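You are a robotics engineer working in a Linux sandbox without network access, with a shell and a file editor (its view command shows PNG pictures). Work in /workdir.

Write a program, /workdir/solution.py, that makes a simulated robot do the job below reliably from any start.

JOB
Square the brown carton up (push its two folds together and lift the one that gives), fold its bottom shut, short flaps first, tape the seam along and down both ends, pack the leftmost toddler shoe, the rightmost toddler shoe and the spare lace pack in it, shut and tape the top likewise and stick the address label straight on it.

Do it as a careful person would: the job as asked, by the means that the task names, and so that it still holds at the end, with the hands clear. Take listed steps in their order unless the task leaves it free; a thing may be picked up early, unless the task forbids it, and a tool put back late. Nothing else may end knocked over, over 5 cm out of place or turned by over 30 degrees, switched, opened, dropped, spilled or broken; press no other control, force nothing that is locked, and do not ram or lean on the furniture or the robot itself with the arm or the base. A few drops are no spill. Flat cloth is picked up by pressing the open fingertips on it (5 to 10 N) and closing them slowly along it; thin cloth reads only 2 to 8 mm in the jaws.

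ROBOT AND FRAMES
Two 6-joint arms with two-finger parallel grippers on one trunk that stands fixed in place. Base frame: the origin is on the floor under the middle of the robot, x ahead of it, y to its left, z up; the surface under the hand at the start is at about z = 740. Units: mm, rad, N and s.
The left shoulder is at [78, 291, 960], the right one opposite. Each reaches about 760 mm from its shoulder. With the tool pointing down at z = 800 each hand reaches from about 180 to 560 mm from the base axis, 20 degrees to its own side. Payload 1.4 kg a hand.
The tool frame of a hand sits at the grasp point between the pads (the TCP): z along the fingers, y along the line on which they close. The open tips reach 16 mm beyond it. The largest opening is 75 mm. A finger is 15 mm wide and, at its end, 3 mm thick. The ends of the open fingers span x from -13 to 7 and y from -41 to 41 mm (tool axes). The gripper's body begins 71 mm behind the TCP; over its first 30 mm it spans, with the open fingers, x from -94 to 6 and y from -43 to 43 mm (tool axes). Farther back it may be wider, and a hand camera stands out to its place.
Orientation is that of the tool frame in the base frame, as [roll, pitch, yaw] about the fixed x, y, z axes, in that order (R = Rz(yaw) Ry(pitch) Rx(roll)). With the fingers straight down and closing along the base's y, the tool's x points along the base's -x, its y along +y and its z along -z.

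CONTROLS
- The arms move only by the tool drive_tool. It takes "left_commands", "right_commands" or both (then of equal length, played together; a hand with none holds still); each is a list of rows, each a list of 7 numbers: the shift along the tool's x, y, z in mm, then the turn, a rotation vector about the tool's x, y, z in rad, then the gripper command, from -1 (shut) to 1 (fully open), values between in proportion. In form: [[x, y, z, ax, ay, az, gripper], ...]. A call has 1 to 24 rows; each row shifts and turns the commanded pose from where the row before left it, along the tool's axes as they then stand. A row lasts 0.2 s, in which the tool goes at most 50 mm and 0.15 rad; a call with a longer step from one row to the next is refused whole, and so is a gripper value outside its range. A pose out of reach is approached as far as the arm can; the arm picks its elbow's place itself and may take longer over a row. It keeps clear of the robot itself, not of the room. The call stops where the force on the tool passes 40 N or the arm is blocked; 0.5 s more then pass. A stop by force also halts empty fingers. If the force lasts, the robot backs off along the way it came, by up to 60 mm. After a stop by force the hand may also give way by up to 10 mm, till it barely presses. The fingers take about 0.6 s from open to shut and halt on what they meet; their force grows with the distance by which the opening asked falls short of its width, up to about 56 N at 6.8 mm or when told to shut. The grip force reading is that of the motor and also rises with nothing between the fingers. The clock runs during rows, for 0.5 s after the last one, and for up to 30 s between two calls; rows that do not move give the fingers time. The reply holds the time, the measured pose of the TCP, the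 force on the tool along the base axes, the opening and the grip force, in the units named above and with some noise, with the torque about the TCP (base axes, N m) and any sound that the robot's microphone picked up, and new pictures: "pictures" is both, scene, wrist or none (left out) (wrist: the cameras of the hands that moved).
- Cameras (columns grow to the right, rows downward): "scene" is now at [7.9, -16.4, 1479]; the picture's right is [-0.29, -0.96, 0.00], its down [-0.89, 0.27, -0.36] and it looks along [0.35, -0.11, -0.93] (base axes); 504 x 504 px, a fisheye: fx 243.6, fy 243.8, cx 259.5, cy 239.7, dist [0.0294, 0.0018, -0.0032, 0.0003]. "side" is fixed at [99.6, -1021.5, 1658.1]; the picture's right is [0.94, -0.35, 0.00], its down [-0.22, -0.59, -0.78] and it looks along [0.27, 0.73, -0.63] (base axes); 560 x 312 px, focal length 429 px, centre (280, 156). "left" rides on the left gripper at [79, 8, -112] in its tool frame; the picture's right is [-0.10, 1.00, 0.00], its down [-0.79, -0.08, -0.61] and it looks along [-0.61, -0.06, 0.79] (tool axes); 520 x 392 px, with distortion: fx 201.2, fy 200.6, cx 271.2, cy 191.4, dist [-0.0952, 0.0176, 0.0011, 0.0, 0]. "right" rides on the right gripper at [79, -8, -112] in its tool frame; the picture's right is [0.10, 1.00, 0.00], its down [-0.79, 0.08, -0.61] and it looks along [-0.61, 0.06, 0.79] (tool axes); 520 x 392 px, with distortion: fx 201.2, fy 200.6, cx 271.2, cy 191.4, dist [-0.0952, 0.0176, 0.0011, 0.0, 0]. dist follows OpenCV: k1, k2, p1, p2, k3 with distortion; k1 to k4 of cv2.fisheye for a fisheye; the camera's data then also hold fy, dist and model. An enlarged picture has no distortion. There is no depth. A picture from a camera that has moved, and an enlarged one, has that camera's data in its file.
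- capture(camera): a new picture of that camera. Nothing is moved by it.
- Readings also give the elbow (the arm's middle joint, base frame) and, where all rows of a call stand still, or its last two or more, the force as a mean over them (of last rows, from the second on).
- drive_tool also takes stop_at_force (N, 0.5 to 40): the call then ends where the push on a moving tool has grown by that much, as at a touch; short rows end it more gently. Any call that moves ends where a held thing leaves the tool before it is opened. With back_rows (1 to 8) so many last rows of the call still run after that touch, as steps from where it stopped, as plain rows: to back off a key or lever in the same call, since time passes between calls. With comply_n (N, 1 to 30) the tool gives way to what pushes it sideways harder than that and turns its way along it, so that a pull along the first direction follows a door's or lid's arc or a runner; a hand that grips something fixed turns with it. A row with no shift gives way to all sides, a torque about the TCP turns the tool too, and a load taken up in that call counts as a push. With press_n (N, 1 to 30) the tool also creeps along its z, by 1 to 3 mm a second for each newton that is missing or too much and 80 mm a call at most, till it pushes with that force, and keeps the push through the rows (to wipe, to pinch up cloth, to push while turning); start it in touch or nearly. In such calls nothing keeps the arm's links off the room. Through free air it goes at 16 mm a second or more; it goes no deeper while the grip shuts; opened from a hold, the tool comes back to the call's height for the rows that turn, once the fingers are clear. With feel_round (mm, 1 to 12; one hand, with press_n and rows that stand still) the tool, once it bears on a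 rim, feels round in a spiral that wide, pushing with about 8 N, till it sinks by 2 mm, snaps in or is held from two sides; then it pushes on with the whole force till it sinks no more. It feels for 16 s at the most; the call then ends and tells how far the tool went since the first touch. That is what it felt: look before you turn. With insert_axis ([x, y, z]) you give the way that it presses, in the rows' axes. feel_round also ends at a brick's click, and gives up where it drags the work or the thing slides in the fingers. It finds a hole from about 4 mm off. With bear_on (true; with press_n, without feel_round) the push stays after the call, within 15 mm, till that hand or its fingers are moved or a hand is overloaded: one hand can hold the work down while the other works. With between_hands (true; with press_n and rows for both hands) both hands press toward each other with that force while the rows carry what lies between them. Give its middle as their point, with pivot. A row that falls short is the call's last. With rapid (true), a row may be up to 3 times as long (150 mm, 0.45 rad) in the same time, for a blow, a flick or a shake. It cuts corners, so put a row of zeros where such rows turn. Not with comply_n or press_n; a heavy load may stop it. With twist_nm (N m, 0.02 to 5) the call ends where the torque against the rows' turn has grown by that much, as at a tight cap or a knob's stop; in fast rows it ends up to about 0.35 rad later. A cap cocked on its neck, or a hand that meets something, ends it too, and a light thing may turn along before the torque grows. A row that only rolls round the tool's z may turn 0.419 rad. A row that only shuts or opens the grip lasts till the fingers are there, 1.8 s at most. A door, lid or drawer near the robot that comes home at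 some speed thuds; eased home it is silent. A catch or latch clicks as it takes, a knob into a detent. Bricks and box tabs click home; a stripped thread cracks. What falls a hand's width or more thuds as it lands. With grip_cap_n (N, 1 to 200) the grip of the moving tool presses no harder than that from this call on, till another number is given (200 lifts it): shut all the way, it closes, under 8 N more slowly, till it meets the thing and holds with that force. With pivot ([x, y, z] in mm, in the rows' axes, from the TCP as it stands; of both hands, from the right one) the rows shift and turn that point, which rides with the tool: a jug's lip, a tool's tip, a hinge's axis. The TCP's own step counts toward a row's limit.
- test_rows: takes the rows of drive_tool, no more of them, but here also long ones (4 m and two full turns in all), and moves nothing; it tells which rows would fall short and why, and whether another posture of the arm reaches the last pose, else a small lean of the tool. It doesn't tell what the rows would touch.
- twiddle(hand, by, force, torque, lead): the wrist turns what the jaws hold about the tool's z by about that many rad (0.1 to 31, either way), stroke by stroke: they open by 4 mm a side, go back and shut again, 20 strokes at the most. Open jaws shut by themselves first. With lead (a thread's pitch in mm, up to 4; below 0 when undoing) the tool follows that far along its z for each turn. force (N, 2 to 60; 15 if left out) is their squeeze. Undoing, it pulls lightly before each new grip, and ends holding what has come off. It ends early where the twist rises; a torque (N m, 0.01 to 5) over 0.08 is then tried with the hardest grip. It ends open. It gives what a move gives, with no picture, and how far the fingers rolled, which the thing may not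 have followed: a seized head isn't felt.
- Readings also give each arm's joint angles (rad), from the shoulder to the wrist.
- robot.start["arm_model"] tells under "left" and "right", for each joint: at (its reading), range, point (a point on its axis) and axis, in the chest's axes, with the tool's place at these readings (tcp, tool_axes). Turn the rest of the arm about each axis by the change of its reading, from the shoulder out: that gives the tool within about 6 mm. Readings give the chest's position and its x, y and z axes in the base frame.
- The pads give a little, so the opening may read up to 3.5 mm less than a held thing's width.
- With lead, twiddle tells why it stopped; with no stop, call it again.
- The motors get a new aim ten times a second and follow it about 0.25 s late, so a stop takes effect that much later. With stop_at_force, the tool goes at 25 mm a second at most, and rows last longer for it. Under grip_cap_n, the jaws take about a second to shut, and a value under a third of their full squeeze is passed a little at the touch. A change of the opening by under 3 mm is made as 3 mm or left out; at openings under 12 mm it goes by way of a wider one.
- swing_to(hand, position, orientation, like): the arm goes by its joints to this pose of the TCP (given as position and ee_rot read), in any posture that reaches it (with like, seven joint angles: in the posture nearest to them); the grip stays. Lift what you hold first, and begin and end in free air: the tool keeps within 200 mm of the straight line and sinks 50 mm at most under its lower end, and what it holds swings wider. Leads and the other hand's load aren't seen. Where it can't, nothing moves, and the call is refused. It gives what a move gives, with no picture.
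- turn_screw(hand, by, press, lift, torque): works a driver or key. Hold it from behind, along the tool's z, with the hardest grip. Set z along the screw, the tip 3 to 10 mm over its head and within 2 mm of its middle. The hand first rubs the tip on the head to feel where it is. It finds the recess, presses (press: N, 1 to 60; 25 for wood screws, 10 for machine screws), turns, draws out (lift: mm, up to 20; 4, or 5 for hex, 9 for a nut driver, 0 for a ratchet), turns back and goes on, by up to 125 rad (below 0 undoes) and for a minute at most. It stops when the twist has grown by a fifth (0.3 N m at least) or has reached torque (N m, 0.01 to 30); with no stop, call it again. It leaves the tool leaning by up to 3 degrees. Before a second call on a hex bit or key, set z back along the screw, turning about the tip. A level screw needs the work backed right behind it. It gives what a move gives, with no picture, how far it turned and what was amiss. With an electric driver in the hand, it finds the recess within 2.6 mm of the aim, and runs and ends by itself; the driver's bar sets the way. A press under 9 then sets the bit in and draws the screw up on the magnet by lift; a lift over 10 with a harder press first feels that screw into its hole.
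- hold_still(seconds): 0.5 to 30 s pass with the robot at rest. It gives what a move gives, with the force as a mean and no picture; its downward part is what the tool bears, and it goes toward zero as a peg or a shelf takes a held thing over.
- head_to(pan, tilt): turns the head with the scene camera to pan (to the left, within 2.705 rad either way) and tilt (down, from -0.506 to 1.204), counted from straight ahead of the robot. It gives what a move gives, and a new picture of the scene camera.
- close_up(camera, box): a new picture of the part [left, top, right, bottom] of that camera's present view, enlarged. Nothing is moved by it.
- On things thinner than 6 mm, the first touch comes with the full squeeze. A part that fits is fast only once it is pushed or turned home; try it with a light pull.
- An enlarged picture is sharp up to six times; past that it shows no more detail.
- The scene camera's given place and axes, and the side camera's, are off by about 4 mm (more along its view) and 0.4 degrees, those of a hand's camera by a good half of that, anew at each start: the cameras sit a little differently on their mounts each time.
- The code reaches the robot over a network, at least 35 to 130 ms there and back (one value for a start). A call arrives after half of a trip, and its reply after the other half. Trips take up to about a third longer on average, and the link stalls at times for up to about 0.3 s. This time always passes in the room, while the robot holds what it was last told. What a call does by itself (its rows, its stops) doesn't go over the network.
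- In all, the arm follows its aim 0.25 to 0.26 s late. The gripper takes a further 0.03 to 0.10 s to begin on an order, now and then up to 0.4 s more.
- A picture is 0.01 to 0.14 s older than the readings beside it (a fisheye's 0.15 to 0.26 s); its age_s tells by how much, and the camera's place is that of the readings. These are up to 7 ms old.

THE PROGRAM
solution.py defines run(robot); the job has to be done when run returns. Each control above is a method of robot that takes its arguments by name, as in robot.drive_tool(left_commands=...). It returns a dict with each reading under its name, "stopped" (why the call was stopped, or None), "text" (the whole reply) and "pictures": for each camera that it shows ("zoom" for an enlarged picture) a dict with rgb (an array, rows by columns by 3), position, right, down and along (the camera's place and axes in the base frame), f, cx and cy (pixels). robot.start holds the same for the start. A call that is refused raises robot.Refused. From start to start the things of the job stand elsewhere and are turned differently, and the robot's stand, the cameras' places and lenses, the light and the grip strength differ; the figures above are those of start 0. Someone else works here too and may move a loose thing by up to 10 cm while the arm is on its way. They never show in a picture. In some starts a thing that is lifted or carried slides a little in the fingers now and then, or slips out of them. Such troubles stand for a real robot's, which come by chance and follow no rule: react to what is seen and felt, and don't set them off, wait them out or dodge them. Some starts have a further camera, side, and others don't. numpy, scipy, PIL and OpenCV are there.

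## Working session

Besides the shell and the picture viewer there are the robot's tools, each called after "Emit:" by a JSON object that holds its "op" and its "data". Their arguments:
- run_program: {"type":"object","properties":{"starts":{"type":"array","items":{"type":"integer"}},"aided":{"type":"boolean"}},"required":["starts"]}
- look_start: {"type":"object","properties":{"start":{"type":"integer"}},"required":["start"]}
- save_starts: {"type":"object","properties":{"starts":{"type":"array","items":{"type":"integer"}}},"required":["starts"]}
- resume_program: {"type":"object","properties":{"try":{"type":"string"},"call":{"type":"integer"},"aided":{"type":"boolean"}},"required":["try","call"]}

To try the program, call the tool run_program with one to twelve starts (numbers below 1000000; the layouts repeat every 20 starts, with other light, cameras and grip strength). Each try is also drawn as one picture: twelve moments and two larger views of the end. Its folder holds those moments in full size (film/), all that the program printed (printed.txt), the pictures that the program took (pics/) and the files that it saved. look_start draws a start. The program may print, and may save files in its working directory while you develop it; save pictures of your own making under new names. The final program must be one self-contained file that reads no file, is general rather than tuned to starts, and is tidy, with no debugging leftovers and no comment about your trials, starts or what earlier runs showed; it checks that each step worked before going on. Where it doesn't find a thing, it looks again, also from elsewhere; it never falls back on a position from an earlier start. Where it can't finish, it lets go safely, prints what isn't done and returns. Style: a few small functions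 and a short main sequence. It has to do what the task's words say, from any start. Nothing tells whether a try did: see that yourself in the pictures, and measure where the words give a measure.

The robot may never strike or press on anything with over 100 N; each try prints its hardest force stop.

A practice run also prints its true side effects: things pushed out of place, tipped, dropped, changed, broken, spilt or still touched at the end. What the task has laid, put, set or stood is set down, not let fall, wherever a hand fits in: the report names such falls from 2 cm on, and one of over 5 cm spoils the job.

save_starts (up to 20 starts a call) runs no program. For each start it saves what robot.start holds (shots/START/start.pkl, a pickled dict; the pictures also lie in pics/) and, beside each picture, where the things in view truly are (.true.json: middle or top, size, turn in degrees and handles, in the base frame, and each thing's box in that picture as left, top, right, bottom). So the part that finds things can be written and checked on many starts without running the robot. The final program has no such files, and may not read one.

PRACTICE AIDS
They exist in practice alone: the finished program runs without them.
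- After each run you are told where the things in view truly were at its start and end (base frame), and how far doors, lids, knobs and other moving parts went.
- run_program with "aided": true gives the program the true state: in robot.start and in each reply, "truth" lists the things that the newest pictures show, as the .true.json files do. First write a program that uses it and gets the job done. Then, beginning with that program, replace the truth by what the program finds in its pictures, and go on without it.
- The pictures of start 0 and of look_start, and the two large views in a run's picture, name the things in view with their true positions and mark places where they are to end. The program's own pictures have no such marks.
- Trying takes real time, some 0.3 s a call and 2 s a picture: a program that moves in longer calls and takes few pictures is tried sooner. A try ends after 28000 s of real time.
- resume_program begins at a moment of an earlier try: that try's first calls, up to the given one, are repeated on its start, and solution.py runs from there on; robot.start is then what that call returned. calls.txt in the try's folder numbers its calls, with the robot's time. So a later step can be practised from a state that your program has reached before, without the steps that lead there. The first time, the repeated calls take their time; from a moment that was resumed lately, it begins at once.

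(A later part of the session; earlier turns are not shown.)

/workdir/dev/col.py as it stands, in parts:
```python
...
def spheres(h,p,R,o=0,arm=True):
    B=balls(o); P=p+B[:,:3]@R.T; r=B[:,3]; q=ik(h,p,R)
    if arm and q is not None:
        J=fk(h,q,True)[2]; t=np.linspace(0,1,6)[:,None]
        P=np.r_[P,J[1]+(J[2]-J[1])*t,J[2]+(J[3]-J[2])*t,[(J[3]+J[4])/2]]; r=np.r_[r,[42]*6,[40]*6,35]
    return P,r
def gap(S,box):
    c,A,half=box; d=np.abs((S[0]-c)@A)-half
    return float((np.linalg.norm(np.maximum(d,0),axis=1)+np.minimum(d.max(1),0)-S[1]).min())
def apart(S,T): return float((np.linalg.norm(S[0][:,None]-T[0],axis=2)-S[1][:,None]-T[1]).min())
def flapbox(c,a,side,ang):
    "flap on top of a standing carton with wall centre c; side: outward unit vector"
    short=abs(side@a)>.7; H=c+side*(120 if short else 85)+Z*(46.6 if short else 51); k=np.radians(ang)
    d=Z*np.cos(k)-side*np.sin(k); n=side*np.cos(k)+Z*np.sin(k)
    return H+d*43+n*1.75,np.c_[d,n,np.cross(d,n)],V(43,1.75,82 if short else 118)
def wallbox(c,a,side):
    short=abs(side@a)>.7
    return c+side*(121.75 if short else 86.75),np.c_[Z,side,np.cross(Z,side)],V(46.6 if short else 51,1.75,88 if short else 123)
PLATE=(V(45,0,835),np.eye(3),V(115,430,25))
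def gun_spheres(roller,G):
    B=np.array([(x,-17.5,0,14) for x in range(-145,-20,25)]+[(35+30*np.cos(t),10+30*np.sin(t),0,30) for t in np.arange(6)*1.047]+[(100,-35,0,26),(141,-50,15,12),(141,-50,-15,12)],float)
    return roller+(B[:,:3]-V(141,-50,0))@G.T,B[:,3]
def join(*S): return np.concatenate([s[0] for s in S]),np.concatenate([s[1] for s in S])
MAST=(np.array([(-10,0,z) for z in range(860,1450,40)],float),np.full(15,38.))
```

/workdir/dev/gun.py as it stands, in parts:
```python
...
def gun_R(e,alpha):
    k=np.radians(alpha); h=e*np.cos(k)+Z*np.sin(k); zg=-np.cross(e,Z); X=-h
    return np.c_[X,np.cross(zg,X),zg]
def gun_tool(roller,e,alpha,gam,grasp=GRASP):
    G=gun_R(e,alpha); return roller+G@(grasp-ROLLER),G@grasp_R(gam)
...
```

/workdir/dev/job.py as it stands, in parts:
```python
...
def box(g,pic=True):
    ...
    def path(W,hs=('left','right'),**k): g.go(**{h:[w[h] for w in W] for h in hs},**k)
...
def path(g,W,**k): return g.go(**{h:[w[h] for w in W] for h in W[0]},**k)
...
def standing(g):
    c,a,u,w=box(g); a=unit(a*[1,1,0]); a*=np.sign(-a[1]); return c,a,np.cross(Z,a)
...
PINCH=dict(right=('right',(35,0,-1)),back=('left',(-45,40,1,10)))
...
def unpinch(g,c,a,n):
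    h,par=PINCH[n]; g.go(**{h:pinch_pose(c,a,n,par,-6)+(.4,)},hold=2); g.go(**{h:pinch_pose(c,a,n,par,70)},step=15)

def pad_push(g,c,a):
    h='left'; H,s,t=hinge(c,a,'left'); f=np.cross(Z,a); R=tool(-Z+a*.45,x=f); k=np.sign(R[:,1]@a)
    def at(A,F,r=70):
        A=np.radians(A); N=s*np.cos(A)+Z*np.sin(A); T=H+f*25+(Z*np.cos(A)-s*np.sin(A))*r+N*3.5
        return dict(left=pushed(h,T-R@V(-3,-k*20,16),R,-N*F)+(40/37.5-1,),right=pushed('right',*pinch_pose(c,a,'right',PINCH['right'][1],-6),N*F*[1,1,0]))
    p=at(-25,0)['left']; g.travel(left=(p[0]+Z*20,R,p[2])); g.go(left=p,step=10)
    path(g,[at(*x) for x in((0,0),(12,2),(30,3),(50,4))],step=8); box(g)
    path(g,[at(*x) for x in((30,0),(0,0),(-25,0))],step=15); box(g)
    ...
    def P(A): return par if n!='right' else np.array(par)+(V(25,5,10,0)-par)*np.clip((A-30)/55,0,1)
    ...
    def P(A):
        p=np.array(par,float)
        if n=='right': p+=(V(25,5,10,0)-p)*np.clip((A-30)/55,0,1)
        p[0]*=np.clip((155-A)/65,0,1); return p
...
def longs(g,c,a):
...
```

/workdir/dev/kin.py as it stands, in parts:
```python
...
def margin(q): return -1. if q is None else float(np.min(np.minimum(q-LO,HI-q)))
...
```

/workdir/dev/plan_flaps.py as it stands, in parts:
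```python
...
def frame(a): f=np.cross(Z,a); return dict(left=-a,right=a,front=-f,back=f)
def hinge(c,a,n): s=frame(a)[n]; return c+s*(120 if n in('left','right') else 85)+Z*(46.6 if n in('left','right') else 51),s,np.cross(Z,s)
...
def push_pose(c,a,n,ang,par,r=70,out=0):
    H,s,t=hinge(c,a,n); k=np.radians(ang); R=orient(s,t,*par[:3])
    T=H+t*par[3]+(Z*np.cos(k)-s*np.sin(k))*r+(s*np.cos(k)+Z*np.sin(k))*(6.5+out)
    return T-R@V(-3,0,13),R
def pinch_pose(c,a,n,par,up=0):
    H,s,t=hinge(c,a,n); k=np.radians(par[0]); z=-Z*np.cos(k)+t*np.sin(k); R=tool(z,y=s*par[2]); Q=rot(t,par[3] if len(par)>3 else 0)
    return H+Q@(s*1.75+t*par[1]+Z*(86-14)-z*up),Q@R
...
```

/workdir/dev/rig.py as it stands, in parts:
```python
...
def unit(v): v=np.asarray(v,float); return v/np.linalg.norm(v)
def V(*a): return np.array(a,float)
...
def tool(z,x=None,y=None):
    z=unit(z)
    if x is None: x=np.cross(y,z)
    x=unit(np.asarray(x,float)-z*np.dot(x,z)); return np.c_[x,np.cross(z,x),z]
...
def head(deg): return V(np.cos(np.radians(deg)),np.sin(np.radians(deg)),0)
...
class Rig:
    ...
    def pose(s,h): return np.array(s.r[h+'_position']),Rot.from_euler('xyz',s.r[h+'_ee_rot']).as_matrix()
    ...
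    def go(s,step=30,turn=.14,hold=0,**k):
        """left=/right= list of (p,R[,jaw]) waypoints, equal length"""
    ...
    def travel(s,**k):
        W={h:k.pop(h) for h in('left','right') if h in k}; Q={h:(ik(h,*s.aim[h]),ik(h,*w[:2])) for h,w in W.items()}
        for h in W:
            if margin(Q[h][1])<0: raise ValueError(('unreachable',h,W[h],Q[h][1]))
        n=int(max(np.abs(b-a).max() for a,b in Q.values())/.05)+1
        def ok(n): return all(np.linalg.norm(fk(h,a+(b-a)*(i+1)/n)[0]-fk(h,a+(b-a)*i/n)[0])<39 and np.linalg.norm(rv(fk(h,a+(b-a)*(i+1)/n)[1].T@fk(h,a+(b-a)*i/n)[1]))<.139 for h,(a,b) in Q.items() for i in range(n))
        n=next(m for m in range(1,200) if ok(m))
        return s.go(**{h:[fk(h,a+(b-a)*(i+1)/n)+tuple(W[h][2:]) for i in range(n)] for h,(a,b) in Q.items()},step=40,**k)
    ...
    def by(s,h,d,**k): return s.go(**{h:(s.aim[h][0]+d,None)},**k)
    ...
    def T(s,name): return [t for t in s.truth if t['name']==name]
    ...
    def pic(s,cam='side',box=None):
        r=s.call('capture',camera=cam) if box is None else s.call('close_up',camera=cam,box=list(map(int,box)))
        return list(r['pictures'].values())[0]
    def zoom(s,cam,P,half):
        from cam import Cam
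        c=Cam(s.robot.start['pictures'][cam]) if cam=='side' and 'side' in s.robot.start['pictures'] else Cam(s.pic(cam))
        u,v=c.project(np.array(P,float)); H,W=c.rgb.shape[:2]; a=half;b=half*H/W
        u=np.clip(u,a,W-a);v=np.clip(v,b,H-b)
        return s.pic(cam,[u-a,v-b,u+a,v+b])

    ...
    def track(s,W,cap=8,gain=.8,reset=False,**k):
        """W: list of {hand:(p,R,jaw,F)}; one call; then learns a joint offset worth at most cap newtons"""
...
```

```bash
cd /workdir
cat > dev/plan_tape.py <<'E'
from gun import *
from col import *
import itertools
G0=V(-55,-17.5,-4)
def rightS(c,a,x,z,al,gam):
    W=c+a*x+Z*z; p,R=gun_tool(W,-a,al,gam,G0); q=ik('right',p,R)
    S=spheres('right',p,R,22); return join(S,gun_spheres(W,gun_R(-a,al))),margin(q),q,W
def tip(c,a,x,y,az,tilt,roll,o=0):
    f=np.cross(Z,a); d=-Z*np.cos(np.radians(tilt))+head(az)*np.sin(np.radians(tilt)); R=tool(d,x=-head(roll)); T=c+a*x+f*y+Z*54.5
    return T-R@V(0,0,16),R
if __name__=='__main__':
  for cx,cy in((330,-220),(360,-170),(380,-120)):
    for psi in(-60,-50,-40,-30,-20):
      for gam in(15,30,45):
        a=head(psi); f=np.cross(Z,a); out=[]
        for cz in(876,794):
            c=V(cx,cy,cz); W=[rightS(c,a,*w,gam) for w in((150,5,90),(135,67,90),(65,67,90),(0,67,80),(-60,67,65),(-135,60,50),(-135,5,50),(-160,5,60))]
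            m=min(w[1] for w in W); mast=min(apart(w[0],MAST) for w in W); pl=min(gap(w[0],PLATE) for w in W)
            best=(-99,)
            if m>0:
              for x,az,tilt,roll in itertools.product((-100,-50,0,50),(-150,-120,-90,-60),(15,30,45),(-90,-50,-10)):
                p,R=tip(c,a,x,70,az,tilt,roll); q=ik('left',p,R)
                if margin(q)<.1: continue
                S=spheres('left',p,R); d=min(apart(S,w[0]) for w in W[2:])
                if d>best[0]: best=(round(d),x,az,tilt,roll)
            out.append('m%.2f mast%4d pl%4d L%s'%(m,mast,pl,best))
        print(cx,cy,psi,gam,' | '.join(out))
E
python dev/plan_tape.py | awk '{ if ($0 !~ /m-/) print }'
```

```text
330 -220 -60 15 m0.36 mast   4 pl  58 L(50, -100, -120, 45, -10) | m0.36 mast   4 pl  52 L(50, -100, -120, 45, -10)
330 -220 -60 30 m0.41 mast   5 pl  58 L(50, -100, -120, 45, -10) | m0.41 mast   5 pl  58 L(50, -100, -120, 45, -10)
330 -220 -50 15 m0.40 mast  23 pl  47 L(52, -100, -120, 45, -10) | m0.33 mast  23 pl  36 L(52, -100, -120, 45, -10)
330 -220 -50 30 m0.43 mast  -2 pl  47 L(52, -100, -120, 45, -10) | m0.43 mast  -2 pl  36 L(52, -100, -120, 45, -10)
330 -220 -50 45 m0.08 mast  -9 pl  47 L(52, -100, -120, 45, -10) | m0.41 mast  -9 pl  36 L(52, -100, -120, 45, -10)
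330 -220 -40 15 m0.33 mast  28 pl  31 L(53, -100, -120, 45, -10) | m0.19 mast  28 pl  15 L(53, -100, -120, 45, -10)
330 -220 -40 30 m0.30 mast  22 pl  31 L(53, -100, -120, 45, -10) | m0.44 mast  22 pl  15 L(53, -100, -120, 45, -10)
330 -220 -30 15 m0.27 mast  60 pl  19 L(53, -100, -120, 45, -10) | m0.12 mast  60 pl  -1 L(53, -100, -120, 45, -10)
330 -220 -30 30 m0.06 mast  38 pl  19 L(53, -100, -120, 45, -10) | m0.41 mast  38 pl  -1 L(53, -100, -120, 45, -10)
360 -170 -60 15 m0.45 mast  23 pl  58 L(50, -100, -120, 45, -10) | m0.45 mast  23 pl  52 L(50, -100, -120, 45, -10)
360 -170 -60 30 m0.45 mast  27 pl  58 L(50, -100, -120, 45, -10) | m0.45 mast  27 pl  58 L(50, -100, -120, 45, -10)
360 -170 -50 15 m0.53 mast   6 pl  58 L(52, -100, -120, 45, -10) | m0.46 mast   6 pl  52 L(52, -100, -120, 45, -10)
360 -170 -50 30 m0.50 mast   2 pl  58 L(52, -100, -120, 45, -10) | m0.50 mast   2 pl  58 L(52, -100, -120, 45, -10)
360 -170 -50 45 m0.21 mast  14 pl  58 L(52, -100, -120, 45, -10) | m0.55 mast  15 pl  58 L(52, -100, -120, 45, -10)
360 -170 -40 15 m0.46 mast  32 pl  58 L(53, -100, -120, 45, -10) | m0.27 mast  32 pl  43 L(53, -100, -120, 45, -10)
360 -170 -40 30 m0.50 mast   3 pl  58 L(53, -100, -120, 45, -10) | m0.55 mast   3 pl  43 L(53, -100, -120, 45, -10)
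360 -170 -40 45 m0.02 mast  -9 pl  58 L(53, -100, -120, 45, -10) | m0.48 mast  -9 pl  43 L(53, -100, -120, 45, -10)
360 -170 -30 15 m0.36 mast  34 pl  45 L(53, -100, -120, 45, -10) | m0.12 mast  34 pl  28 L(53, -100, -120, 45, -10)
360 -170 -30 30 m0.27 mast  23 pl  45 L(53, -100, -120, 45, -10) | m0.41 mast  23 pl  28 L(53, -100, -120, 45, -10)
360 -170 -20 15 m0.29 mast  64 pl  37 L(51, -100, -90, 45, -10) | m0.04 mast  64 pl  16 L(51, -100, -90, 45, -10)
380 -120 -60 15 m0.49 mast  32 pl  58 L(13, -100, -90, 45, -50) | m0.49 mast  31 pl  52 L(27, -100, -90, 45, -50)
380 -120 -60 30 m0.47 mast  38 pl  58 L(13, -100, -90, 45, -50) | m0.47 mast  38 pl  58 L(27, -100, -90, 45, -50)
380 -120 -50 15 m0.59 mast  16 pl  58 L(52, -100, -120, 45, -10) | m0.59 mast  16 pl  52 L(52, -100, -120, 45, -10)
380 -120 -50 30 m0.53 mast  16 pl  58 L(52, -100, -120, 45, -10) | m0.53 mast  16 pl  58 L(52, -100, -120, 45, -10)
380 -120 -50 45 m0.21 mast  27 pl  58 L(48, -100, -120, 45, -10) | m0.57 mast  27 pl  58 L(48, -100, -120, 45, -10)
380 -120 -40 15 m0.58 mast  10 pl  58 L(53, -100, -120, 45, -10) | m0.43 mast  10 pl  52 L(53, -100, -120, 45, -10)
380 -120 -40 30 m0.61 mast  -1 pl  58 L(53, -100, -120, 45, -10) | m0.61 mast  -1 pl  58 L(53, -100, -120, 45, -10)
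380 -120 -40 45 m0.03 mast   4 pl  58 L(53, -100, -120, 45, -10) | m0.55 mast   4 pl  58 L(53, -100, -120, 45, -10)
380 -120 -30 15 m0.47 mast  30 pl  58 L(53, -100, -120, 45, -10) | m0.24 mast  30 pl  45 L(53, -100, -120, 45, -10)
380 -120 -30 30 m0.41 mast  12 pl  58 L(53, -100, -120, 45, -10) | m0.52 mast  12 pl  45 L(53, -100, -120, 45, -10)
380 -120 -20 15 m0.37 mast  42 pl  55 L(51, -100, -90, 45, -10) | m0.08 mast  41 pl  34 L(51, -100, -90, 45, -10)
```

```bash
cd /workdir
cat dev/plan_flaps.py; cat runs/027_start3/solution.py; grep -n "" runs/033_start3/solution.py | head -30; cat runs/034_start3/solution.py
```

```text
from col import *
from scipy.optimize import differential_evolution as de
import sys
def frame(a): f=np.cross(Z,a); return dict(left=-a,right=a,front=-f,back=f)
def hinge(c,a,n): s=frame(a)[n]; return c+s*(120 if n in('left','right') else 85)+Z*(46.6 if n in('left','right') else 51),s,np.cross(Z,s)
def orient(s,t,inw,alo,roll):
    "tool z tilted inward by inw, along t by alo; roll 0 = camera outward"
    z=unit(-Z-s*np.tan(np.radians(inw))+t*np.tan(np.radians(alo))); return tool(z,x=s)@Rz(np.radians(roll))
def push_pose(c,a,n,ang,par,r=70,out=0):
    H,s,t=hinge(c,a,n); k=np.radians(ang); R=orient(s,t,*par[:3])
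    T=H+t*par[3]+(Z*np.cos(k)-s*np.sin(k))*r+(s*np.cos(k)+Z*np.sin(k))*(6.5+out)
    return T-R@V(-3,0,13),R
def pinch_pose(c,a,n,par,up=0):
    H,s,t=hinge(c,a,n); k=np.radians(par[0]); z=-Z*np.cos(k)+t*np.sin(k); R=tool(z,y=s*par[2]); Q=rot(t,par[3] if len(par)>3 else 0)
    return H+Q@(s*1.75+t*par[1]+Z*(86-14)-z*up),Q@R
def score(h,c,a,n,par,ang,other,angs=(-12,15,45,70,100),verbose=False):
    w=[]
    for A in angs:
        p,R=push_pose(c,a,n,A,par); m=margin(ik(h,p,R))
        S=spheres(h,p,R); F=frame(a)
        gs=[gap(S,flapbox(c,a,F[k],ang[k])) for k in F if k!=n and ang[k]<60]
        own=gap(S,flapbox(c,a,F[n],min(A,92)))
        o=apart(S,other) if other else 99
        w.append((m*100,min(gs+[99]),own*4+30,o*.7))
    if verbose: print(np.array(w).T.round(0))
    return np.min(w)
if __name__=='__main__':
  for cz in (876,795):
    c=V(370,-140,cz); a=head(float(sys.argv[1]))
    def bestpinch(h,n,lim):
        b=max(((margin(ik(h,*pinch_pose(c,a,n,(al,of,sg),45))),al,of,sg) for al in(-45,-30,30,45) for of in lim for sg in(1,-1))); print('pinch',h,n,b); return spheres(h,*pinch_pose(c,a,n,b[1:]),o=4)
    ang=dict(left=0,right=0,front=0,back=0)
    for h,n,oth in(('left','left',bestpinch('right','right',(0,))),('right','right',bestpinch('left','back',(40,))),('right','front',bestpinch('left','back',(40,))),('left','back',None)):
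        r=de(lambda x:-min(score(h,c,a,n,x,ang,oth),30)+.01*abs(x[3])+.01*abs(x[0]-30)+.01*abs(x[1]),[(0,55),(-50,50),(-180,180),(-45,45)],maxiter=25,popsize=10,seed=1,polish=False,tol=1e-4)
        print(cz,h,n,r.x.round(0),round(-r.fun,1)); score(h,c,a,n,r.x,ang,oth,verbose=True); ang[n]=85
import sys; sys.path.insert(0,'/workdir/dev')
from job import *
def run(robot):
    g=Rig(robot)
    c,a,f=standing(g); k=np.radians(77); w=a*np.cos(k)+f*np.sin(k); n=np.cross(w,Z)
    g.go(left=(g.aim['left'][0]+Z*50-a*30,None),right=(g.aim['right'][0]+Z*70,None))
    pinch(g,c+a*121.75-n*121.75,n,'right'); box(g)
    c=V(370,-140,876); a=head(-60)
    g.go(right=pinch_pose(c,a,'right',PINCH['right'][1],-6),step=8,turn=.05,hold=2); box(g)
    fold(g,c,a,'left',hold='right')
    pinch(g,c,a,'back'); unpinch(g,c,a,'right'); box(g)
    fold(g,c,a,'right',hold='back')
    fold(g,c,a,'front',92,5.5,hold='back')
1:import sys; sys.path.insert(0,'/workdir/dev')
2:from job import *
3:def run(robot):
4:    g=Rig(robot)
5:    c=V(381.5,-136,876); a=head(-63)
6:    A=(0,15,35,60,90,115,140,155,166,166)
7:    fold2(g,c,a,'left',A[2:],hold='right',start=0)
8:    g.by('left',Z*60)
9:    pinch(g,c,a,'back'); unpinch(g,c,a,'right'); box(g)
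10:    fold2(g,c,a,'right',A,hold='back')
11:    g.by('right',Z*25); g.go(right=(c-np.cross(Z,a)*140+Z*190,push_pose(c,a,'front',0,PUSH['front'][1])[1]))
12:    fold2(g,c,a,'front',(0,15,35,60,80,88),hold='back',back=False)
import sys; sys.path.insert(0,'/workdir/dev')
from job import *
def run(robot):
    g=Rig(robot)
    c=V(384,-133,876); a=head(-63)
    g.by('right',Z*25); g.go(right=(c-np.cross(Z,a)*170+Z*190,push_pose(c,a,'front',0,PUSH['front'][1])[1]))
    c=V(350,-100,876); a=head(-60); g.go(left=pinch_pose(c,a,'back',PINCH['back'][1],-6),step=8); unpinch(g,c,a,'back'); c,a,f=standing(g)
    longs(g,c,a); c,a,f=standing(g)
    g.travel(left=hold_pose(c,a,-50,70,0,25)['left'][:3]); g.track([hold_pose(c,a,-50,50,0,20)],reset=True)
    for up,F in((30,8),(12,14),(0,18),(0,22)): g.track([hold_pose(c,a,-50,up,F)],step=6,cap=5); g.show(up); box(g)
    g.zoom('side',c+Z*60,70); g.zoom('scene',c+Z*60,70)
```

```bash
cd /workdir && cat > dev/plan2.py <<'E'
from plan_flaps import *
CS=[(V(x,y,z),head(p)) for x,y,p in((355,-170,-60),(372,-115,-60),(345,-185,-57)) for z in(876,794)]
def pair(names,x,angs,others,r=68,verbose=False,jaws=(0,0)):
    w=[]
    for c,a in CS:
        F=frame(a)
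        for A in angs:
            S={}; row=[]
            for (h,n),par,o in zip(names,(x[:4],x[4:]),jaws):
                p,R=push_pose(c,a,n,A,par,r); q=ik(h,p,R); S[h]=spheres(h,p,R,o)
                row+=[margin(q)*100,min([99]+[gap(S[h],flapbox(c,a,F[k],0)) for k in others]),gap(S[h],flapbox(c,a,F[n],A))*4+30]
            w.append(row+[apart(*S.values())*.7])
    if verbose: print(np.array(w).min(0).round())
    return np.min(w)
if __name__=='__main__':
    B=[(0,55),(-50,50),(-180,180),(-30,30)]*2
    for names,angs,oth in(((('left','left'),('right','right')),(-20,20,60,90,112),('front','back')),((('left','back'),('right','front')),(-25,20,60,90),())):
      for seed in(1,2):
        r=de(lambda x:-min(pair(names,x,angs,oth),25)+.1*(abs(x[3])+abs(x[7]))+.01*(abs(x[0]-30)+abs(x[4]-30)+abs(x[1])+abs(x[5])),B,maxiter=30,popsize=6,seed=seed,polish=False,tol=1e-4)
        print(names,r.x.round(0),round(-r.fun,1)); pair(names,r.x,angs,oth,verbose=True)
E
time python dev/plan2.py
```

```text
(('left', 'left'), ('right', 'right')) [ 47. -21. -82.  13.  20.  22.  30.   7.] 14.3
[53. 21. 19. 19. 20. 17. 54.]
(('left', 'left'), ('right', 'right')) [  45.  -24.  -73.   -9.    7.   11. -168.   -5.] 8.3
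[60. 16. 15. 16. 10. 13. 31.]
(('left', 'back'), ('right', 'front')) [ 35. -41. -18.  13.  38.   4.  92.   2.] 16.7
[24. 99. 19. 29. 99. 22. 20.]
(('left', 'back'), ('right', 'front')) [ 33. -36. -15.  10.  34. -11.  87.   3.] 17.1
[20. 99. 20. 37. 99. 20. 19.]
real	1m58.767s
user	1m58.793s
sys	0m0.072s
```

```bash
cd /workdir && cat >> dev/job.py <<'E'
def force(g,h):
    q=ik(h,*g.pose(h)); return np.linalg.lstsq(jac(h,q).T,KP*(ik(h,*g.aim[h])-q),rcond=None)[0][:3]
SHORT=dict(left=('left',(45,-21,-80,0),-1),right=('right',(20,22,30,0),-1))
LONG=dict(front=('right',(42,0,0,0),.8),back=('left',(25,-38,-60,0),-1))
def both(g,c,a,P,angs,F,end='bottom',r=68,start=-18,cap=8,back=True):
    def at(A,F,up=0):
        o={}
        for n,(h,par,jaw) in P.items():
            H,s,t=hinge(c,a,n); k=np.radians(A); p,R=push_pose(c,a,n,A,par,r); o[h]=(p+Z*up,R,jaw,-(s*np.cos(k)+Z*np.sin(k))*F)
        return o
    g.travel(**{h:w[:3] for h,w in at(start,0,45).items()}); g.track([at(start,0)],reset=True); last=start
    for A in angs:
        g.track([at(x,F(x)*np.clip(x/12,0,1)) for x in np.linspace(last,A,3)[1:]],step=10,cap=cap); last=A; g.pic('side'); T={t['name']:t for t in g.truth}
        print('  ',A,[T.get('brown carton %s %s flap'%(n,end),{}).get('now') for n in('left','right','front','back')],*[e.round(0) for e in g.err.values()],*[np.linalg.norm(force(g,h)).round(1) for h in g.err])
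    box(g)
    if back: g.track([at(x,0) for x in(130,110,90,70,50,30) if x<last],step=15,reset=True); g.go(**{h:(g.aim[h][0]+Z*55,None) for h in SIDE}); box(g)
E
cat > solution.py <<'E'
import sys; sys.path.insert(0,'/workdir/dev')
from job import *
def run(robot):
    g=Rig(robot)
    c=V(350,-165,876); a=head(-60); w=pinch_pose(c,a,'right',PINCH['right'][1],-6)
    g.go(right=w,step=8,turn=.05,hold=2); c1,a1,f=standing(g)
    g.go(right=pinch_pose(2*c-c1,unit(2*a-a1),'right',PINCH['right'][1],-6),step=5,turn=.03,hold=2); c,a,f=standing(g)
    pad_push(g,c,a); g.by('left',Z*40); unpinch(g,c,a,'right'); c,a,f=standing(g)
    both(g,c,a,SHORT,(0,15,35,60,85,105,110),lambda A:2+A/40)
    g.zoom('side',c+Z*60,70); c,a,f=standing(g)
    both(g,c,a,LONG,(0,12,20,28,36,45,60,80,90),lambda A:6.5,cap=14,back=False)
    g.zoom('side',c+Z*60,70)
E
grep -n "" runs/027_start3/calls.txt | sed -n '54,58p'; python tools/dry.py 27 $(awk '$1==56{print $2}' runs/027_start3/calls.txt) 2>&1 | grep -v 'box\|^   [0-9]' | tail
```

```text
54:54 80.8 s drive_tool
55:55 80.9 s capture
56:56 81.1 s capture
57:57 82.9 s drive_tool
58:58 84.5 s drive_tool
    ~~~~^^^^^^^^^^^^^^^^^^^^^^^^^^^^^^^^^^^^^^^^^^^^^^^^^^^^^^^^^^^^^^^^^^^^^^^
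  File "/workdir/dev/job.py", line 167, in both
    g.travel(**{h:w[:3] for h,w in at(start,0,45).items()}); g.track([at(start,0)],reset=True); last=start
    ~~~~~~~~^^^^^^^^^^^^^^^^^^^^^^^^^^^^^^^^^^^^^^^^^^^^^^^
  File "/workdir/dev/rig.py", line 87, in travel
    if margin(Q[h][1])<0: raise ValueError(('unreachable',h,W[h],Q[h][1]))
                          ^^^^^^^^^^^^^^^^^^^^^^^^^^^^^^^^^^^^^^^^^^^^^^^^
ValueError: ('unreachable', 'left', (array([ 481.1 ,  -74.61, 1043.27]), array([[ 0.16,  0.99, -0.05],
       [ 0.73, -0.16, -0.67],
       [-0.67,  0.07, -0.74]]), -1), None)
```

```bash
cd /workdir/dev && python - <<'E'
from plan_flaps import *
for c in(V(350,-165,876),V(370,-140,876),V(360,-175,876)):
  a=head(-60)
  for par in((25,-38,-60,0),(34,-38,-15,0),(25,-45,-15,0),(20,-48,-30,0),(20,-48,-75,0),(20,-48,-30,25),(20,-48,30,0)):
    o=[]
    for A,up in((-12,32),(-12,0),(30,0),(90,0)):
        p,R=push_pose(c,a,'back',A,par,68); p=p+Z*up; S=spheres('left',p,R); o.append('%5.2f/%2d'%(margin(ik('left',p,R)),gap(S,flapbox(c,a,np.cross(Z,a),A))))
    print(c[:2],par,*o)
E
```

```text
[ 350. -165.] (25, -38, -60, 0) -1.00/ 9  0.38/-4  0.56/-1  0.87/ 0
[ 350. -165.] (34, -38, -15, 0)  0.25/ 9  0.37/-4  0.48/ 0  0.57/-1
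[ 350. -165.] (25, -45, -15, 0)  0.49/ 8  0.49/-3  0.58/-2  0.65/-1
[ 350. -165.] (20, -48, -30, 0)  0.79/ 8  0.79/-3  0.87/-2  0.94/-1
[ 350. -165.] (20, -48, -75, 0)  0.75/ 9  0.89/-5  0.99/-1  1.19/ 0
[ 350. -165.] (20, -48, -30, 25)  0.78/ 8  0.78/-3  0.86/-2  0.94/-1
[ 350. -165.] (20, -48, 30, 0) -0.27/ 9 -0.27/-6 -0.18/-6 -0.11/-1
[ 370. -140.] (25, -38, -60, 0) -1.00/ 9  0.31/-4  0.52/-1  0.85/ 0
[ 370. -140.] (34, -38, -15, 0)  0.14/ 9  0.29/-4  0.41/ 0  0.50/-1
[ 370. -140.] (25, -45, -15, 0)  0.42/ 8  0.42/-3  0.52/-2  0.59/-1
[ 370. -140.] (20, -48, -30, 0)  0.73/ 8  0.73/-3  0.82/-2  0.89/-1
[ 370. -140.] (20, -48, -75, 0)  0.71/ 9  0.85/-5  0.96/-1  1.14/ 0
[ 370. -140.] (20, -48, -30, 25)  0.71/ 8  0.71/-3  0.80/-2  0.88/-1
[ 370. -140.] (20, -48, 30, 0) -0.34/ 9 -0.34/-6 -0.24/-6 -0.17/-1
[ 360. -175.] (25, -38, -60, 0) -1.00/ 9 -1.00/-4  0.48/-1  0.83/ 0
[ 360. -175.] (34, -38, -15, 0) -1.00/ 9  0.37/-4  0.48/ 0  0.57/-1
[ 360. -175.] (25, -45, -15, 0)  0.49/ 8  0.49/-3  0.58/-2  0.65/-1
[ 360. -175.] (20, -48, -30, 0)  0.79/ 8  0.79/-3  0.87/-2  0.94/-1
[ 360. -175.] (20, -48, -75, 0)  0.70/ 9  0.85/-5  0.95/-1  1.18/ 0
[ 360. -175.] (20, -48, -30, 25)  0.78/ 8  0.78/-3  0.86/-2  0.93/-1
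[ 360. -175.] (20, -48, 30, 0) -0.27/ 9 -0.27/-6 -0.18/-6 -0.12/-1
```

```bash
cd /workdir && sed -i "s/back=('left',(25,-38,-60,0),-1))/back=('left',(25,-46,-25,0),-1))/" dev/job.py && python tools/dry.py 27 81.1 2>&1 | grep -v 'box\|^   [0-9]' | tail -4
```

```text
(no output)
```

Emit:
{"op": "resume_program", "data": {"try": "027_start3", "call": 56, "aided": true}}

```text
start 3: the program ran to its end; ended at 152 s after 67 calls; force stops 1, the hardest at 40 N; side effects: shoe carton back bottom is still touched; shoe carton front bottom is still touched; picture: runs/039_start3/film.png
truly, at the start (base frame, mm): brown carton middle [405.0, -44.0, 742.0], turned -102.0 degrees; toddler shoe middle [570.0, 231.0, 771.0], turned -128.0 degrees; brown carton inside top [362.0, -34.0, 828.0], turned -102.0 degrees; toddler shoe middle [501.0, 129.0, 771.0], turned -113.0 degrees; spare lace pack middle [434.0, 261.0, 754.0], turned -31.0 degrees; address label middle [673.0, 30.0, 815.0], turned -102.0 degrees; brown carton front bottom flap middle [313.0, -24.0, 742.0], turned to 0.0 degrees (shut 90.0, open 0.0); brown carton left bottom flap middle [325.0, 10.0, 749.0], turned to 0.0 degrees (shut 90.0, open 0.0); brown carton back bottom flap middle [278.0, -190.0, 752.0], turned to 0.0 degrees (shut 90.0, open 0.0); brown carton right bottom flap middle [274.0, -225.0, 745.0], turned to -0.0 degrees (shut 90.0, open 0.0); brown carton left wall middle [413.0, -9.0, 749.0], turned to 2.0 degrees (shut 90.0, open 0.0); brown carton back wall middle [370.0, -210.0, 752.0], turned to 178.0 degrees (shut 90.0, open 0.0); brown carton right wall middle [362.0, -244.0, 745.0], turned to 2.0 degrees (shut 90.0, open 0.0); brown carton left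 top flap middle [500.0, -28.0, 749.0], turned to 0.0 degrees (shut 90.0, open 0.0); brown carton front top flap middle [497.0, -63.0, 742.0], turned to 0.0 degrees (shut 90.0, open 0.0); brown carton back top flap middle [461.0, -229.0, 752.0], turned to 0.0 degrees (shut 90.0, open 0.0)
truly, at the end (base frame, mm): brown carton middle [321.0, -172.0, 876.0], turned -63.0 degrees; toddler shoe middle [570.0, 231.0, 771.0], turned -128.0 degrees; brown carton inside top [398.0, -132.0, 921.0], turned -63.0 degrees; toddler shoe middle [502.0, 130.0, 771.0], turned -114.0 degrees; spare lace pack middle [434.0, 261.0, 754.0], turned -31.0 degrees; address label middle [673.0, 30.0, 815.0], turned -102.0 degrees; brown carton front bottom flap middle [324.0, -170.0, 970.0], turned to 4.0 degrees (shut 90.0, open 0.0); brown carton back bottom flap middle [473.0, -94.0, 970.0], turned to 3.4 degrees (shut 90.0, open 0.0); brown carton left bottom flap middle [360.0, -58.0, 944.0], turned to 61.2 degrees (shut 90.0, open 0.0); brown carton back wall middle [476.0, -93.0, 876.0], turned to 90.5 degrees (shut 90.0, open 0.0); brown carton right bottom flap middle [437.0, -206.0, 943.0], turned to 62.5 degrees (shut 90.0, open 0.0); brown carton front top flap middle [320.0, -172.0, 783.0], turned to -0.9 degrees (shut 90.0, open 0.0); brown carton left wall middle [342.0, -24.0, 876.0], turned to 89.5 degrees (shut 90.0, open 0.0); brown carton right wall middle [455.0, -240.0, 876.0], turned to 89.5 degrees (shut 90.0, open 0.0); brown carton left top flap middle [343.0, -25.0, 787.0], turned to 1.1 degrees (shut 90.0, open 0.0); brown carton right top flap middle [454.0, -240.0, 787.0], turned to -0.0 degrees (shut 90.0, open 0.0)
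truly, parts that move: brown carton front bottom flap turns from 90 (shut) to 0 (open) degrees: 0 at the start, -3.4 to 5 on the way, 4 at the end; brown carton left bottom flap turns from 90 (shut) to 0 (open) degrees: 0 at the start, 0 to 113.9 on the way, 61.2 at the end; brown carton back bottom flap turns from 90 (shut) to 0 (open) degrees: 0 at the start, -0.9 to 5 on the way, 3.4 at the end; brown carton right bottom flap turns from 90 (shut) to 0 (open) degrees: -0 at the start, -0 to 118.2 on the way, 62.5 at the end; brown carton left wall turns from 90 (shut) to 0 (open) degrees: 2 at the start, 2 to 91.3 on the way, 89.5 at the end; brown carton back wall turns from 90 (shut) to 0 (open) degrees: 178 at the start, 88.7 to 178 on the way, 90.5 at the end; brown carton right wall turns from 90 (shut) to 0 (open) degrees: 2 at the start, 2 to 91.3 on the way, 89.5 at the end; brown carton left top flap turns from 90 (shut) to 0 (open) degrees: 0 at the start, 0 to 1.2 on the way, 1.1 at the end
 fbf=0 ftf=1 lbf=-0 lw=91 rbf=0 rtf=-0 rw=91
    box [ 358.5 -164.   877. ] a [ 0.46 -0.89  0.  ] w [ 0.89  0.46 -0.01] bbf=-0 btf=1 bw=93 fbf=0 lbf=47 ltf=1 lw=87 rbf=0 rtf=-0 rw=87
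    box [ 358.5 -164.   877. ] a [ 0.46 -0.89  0.  ] w [ 0.89  0.46 -0.01] bbf=-0 btf=1 bw=93 fbf=0 lbf=21 ltf=1 lw=87 rbf=0 rtf=-0 rw=87
    box [ 356.5 -164.5  876. ] a [ 0.47 -0.89  0.  ] w [0.89 0.47 0.  ] bbf=-0 bw=93 fbf=0 ftf=1 lbf=21 ltf=1 lw=87 rbf=0 rtf=-0 rw=87
   0 [21.1, 1.1, 0.2, -0.0] [-0.  1. -5.] [ 1. -4. -0.] 5.7 7.7
   15 [28.8, 9.4, -0.8, -0.0] [ 2. -1.  2.] [-2.  4. -0.] 4.6 12.7
   35 [43.6, 19.8, -2.7, -0.0] [-3.  4. -0.] [ 3. -5.  1.] 12.3 11.5
   60 [68.6, 48.9, -3.4, -0.9] [-1.  6. -5.] [ 5. -5.  2.] 9.1 13.2
   85 [90.5, 83.7, -1.5, -0.9] [ 3.  1. -3.] [ 3. -4.  1.] 6.8 12.7
   105 [108.3, 108.8, -1.5, -0.9] [-0.  4. -5.] [ 2. -3.  5.] 5.4 7.9
   110 [113.9, 118.2, -1.5, -0.9] [-1.  4. -6.] [-8.  7. -6.] 4.7 4.8
    box [ 354.5 -154.   876. ] a [ 0.45 -0.89  0.  ] w [0.89 0.45 0.  ] bbf=-1 bw=92 fbf=-2 ftf=1 lbf=114 ltf=1 lw=88 rbf=118 rtf=-0 rw=88
    box [ 356.  -156.5  876. ] a [ 0.45 -0.89  0.  ] w [0.89 0.45 0.  ] bbf=-1 bw=92 fbf=-2 ftf=1 lbf=61 ltf=1 lw=88 rbf=63 rtf=-0 rw=88
    box [ 356.  -156.5  876. ] a [ 0.45 -0.89  0.  ] w [0.89 0.45 0.  ] bbf=-1 bw=92 fbf=-2 ftf=1 lbf=61 ltf=1 lw=88 rbf=63 rtf=-0 rw=88
   0 [60.9, 62.6, 0.5, 1.2] [ -7.  -3. -10.] [ 6.  4. -2.] 5.8 16.0
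   12 [61.0, 62.6, 4.7, 4.9] [-13.  -3. -11.] [11.  8. -2.] 11.5 14.3
   20 [61.0, 62.6, 4.7, 4.9] [-20.  -8. -16.] [19. 11.  0.] 11.9 16.4
   28 [61.1, 62.6, 4.9, 5.0] [-26. -11. -14.] [27. 15.  3.] 21.0 18.4
   36 [61.2, 62.6, 5.0, 5.0] [-28. -12. -11.] [37. 21.  6.] 27.9 31.9
   STOP stopped in row 1 (left hand): the arm was blocked (hand on something outside); the command
   45 [61.0, 62.6, 3.4, 3.5] [-52. -23. -11.] [52. 25. 15.] 0.0 0.0
   STOP stopped in row 17 (left hand): the arm was blocked (hand on something outside); the comman
   60 [61.0, 62.5, 3.3, 3.5] [-55. -21.  -7.] [70. 41. 30.] 0.0 0.0
   STOP stopped in row 18 (left hand): the arm was blocked (hand on something outside); the comman
   80 [61.2, 62.5, 3.9, 3.7] [-51. -17.   4.] [89. 51. 55.] 0.0 0.0
   STOP stopped in row 22 (right hand): the force on the tool passed its limit at 40 N (the readin
   90 [61.2, 62.5, 4.0, 3.4] [-32.  -3.  -0.] [109.  60.  71.] 0.0 0.0
    box [ 398.5 -132.   876. ] a [ 0.46 -0.89  0.  ] w [0.89 0.46 0.  ] bbf=3 bw=90 fbf=4 ftf=-1 lbf=61 ltf=1 lw=90 rbf=62 rtf=-0 rw=90
```

```bash
cd /workdir
grep -n "" runs/039_start3/calls.txt | grep -v capture | awk '{printf "%s:%s ",$1,$2}' | sed 's/[0-9]*:\([0-9]*:\)/\1/g'; cd dev; python - <<'E'
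from plan_flaps import *
a=head(-60)
for c in(V(355,-170,876),V(372,-115,876)):
 for L,Rr in(((40,-10,0,0),(25,15,15,0)),((40,-25,-15,0),(28,20,15,0))):
  print(c,L,Rr)
  for A in(-18,40,90,115,135,150,166):
    S={};o=[]
    for h,par in(('left',L),('right',Rr)):
        par=np.array(par,float); par[0]=min(par[0],(166-A)*.8-2); p,R=push_pose(c,a,h,A,par,68); S[h]=spheres(h,p,R); F=frame(a)
        o+=['m%5.2f own%3d wall%3d long%3d'%(margin(ik(h,p,R)),gap(S[h],flapbox(c,a,F[h],A)),gap(S[h],wallbox(c,a,F[h])),min(gap(S[h],flapbox(c,a,F[k],0)) for k in('front','back')))]
    print(A,*o,round(apart(*S.values())))
E
```

```text
1:3.0 2:5.2 3:8.0 4:10.3 5:15.7 6:21.1 7:22.8 8:26.4 11:28.4 14:28.9 15:31.9 18:32.2 19:35.9 22:39.5 25:39.9 26:45.4 27:47.0 32:48.5 33:49.8 34:52.2 35:54.8 36:60.3 37:61.3 40:64.2 43:68.2 48:70.0 49:72.1 50:74.3 51:76.1 54:80.8 57:83.1 60:84.8 63:89.3 64:90.3 65:94.2 68:96.8 71:98.1 72:99.8 73:101.6 76:106.9 77:108.0 78:109.5 80:111.1 82:112.7 84:114.2 86:116.0 88:117.5 90:118.7 94:121.7 95:122.7 98:123.1 101:127.8 102:128.8 103:130.3 105:132.7 107:134.1 109:135.6 111:137.2 113:138.1 115:142.1 117:146.4 119:151.6 123:152.1 [ 355. -170.  876.] (40, -10, 0, 0) (25, 15, 15, 0)
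-18 m 0.98 own -5 wall 63 long 69 m 0.02 own -3 wall 63 long 69 210
40 m 0.97 own  0 wall 61 long 47 m 0.18 own  0 wall 64 long 47 104
90 m 1.12 own  0 wall 46 long 26 m 0.30 own  0 wall 54 long 20 46
115 m 1.19 own -2 wall 26 long 21 m 0.28 own  0 wall 38 long 20 51
135 m 0.78 own -2 wall 22 long 21 m 0.28 own -2 wall 22 long 20 36
150 m 0.45 own -3 wall 19 long 23 m 0.38 own -3 wall 18 long 19 14
166 m 0.04 own -3 wall 14 long 19 m 0.47 own -4 wall 13 long 14 4
[ 355. -170.  876.] (40, -25, -15, 0) (28, 20, 15, 0)
-18 m 0.96 own -5 wall 63 long 64 m-0.05 own -3 wall 63 long 65 200
40 m 0.95 own  0 wall 61 long 28 m 0.14 own  0 wall 63 long 39 101
90 m 1.09 own  0 wall 47 long  9 m 0.24 own  0 wall 53 long 13 43
115 m 1.13 own -2 wall 26 long  7 m 0.23 own  0 wall 37 long 13 47
135 m 0.74 own -3 wall 22 long  1 m 0.26 own -2 wall 22 long 12 27
150 m 0.42 own -3 wall 18 long -8 m 0.37 own -3 wall 18 long  5 8
166 m 0.02 own -4 wall 13 long-15 m 0.46 own -4 wall 13 long  0 -2
[ 372. -115.  876.] (40, -10, 0, 0) (25, 15, 15, 0)
-18 m 0.99 own -5 wall 63 long 69 m 0.09 own -3 wall 63 long 69 233
40 m 1.01 own  0 wall 61 long 47 m 0.25 own  0 wall 64 long 47 104
90 m 1.18 own  0 wall 46 long 26 m 0.47 own  0 wall 54 long 20 46
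115 m 1.18 own -2 wall 26 long 21 m 0.46 own  0 wall 38 long 20 51
135 m 0.88 own -2 wall 22 long 21 m 0.45 own -2 wall 22 long 20 36
150 m 0.60 own -3 wall 19 long 23 m 0.54 own -3 wall 18 long 19 14
166 m 0.29 own -3 wall 14 long 19 m 0.61 own -4 wall 13 long 14 4
[ 372. -115.  876.] (40, -25, -15, 0) (28, 20, 15, 0)
-18 m 1.00 own -5 wall 63 long 64 m 0.14 own -3 wall 63 long 65 232
40 m 1.02 own  0 wall 61 long 28 m 0.33 own  0 wall 63 long 39 101
90 m 1.19 own  0 wall 47 long  9 m 0.43 own  0 wall 53 long 13 43
115 m 1.19 own -2 wall 26 long  7 m 0.42 own  0 wall 37 long 13 47
135 m 0.89 own -3 wall 22 long  1 m 0.45 own -2 wall 22 long 12 27
150 m 0.61 own -3 wall 18 long -8 m 0.54 own -3 wall 18 long  5 8
166 m 0.32 own -4 wall 13 long-15 m 0.61 own -4 wall 13 long  0 -2
```

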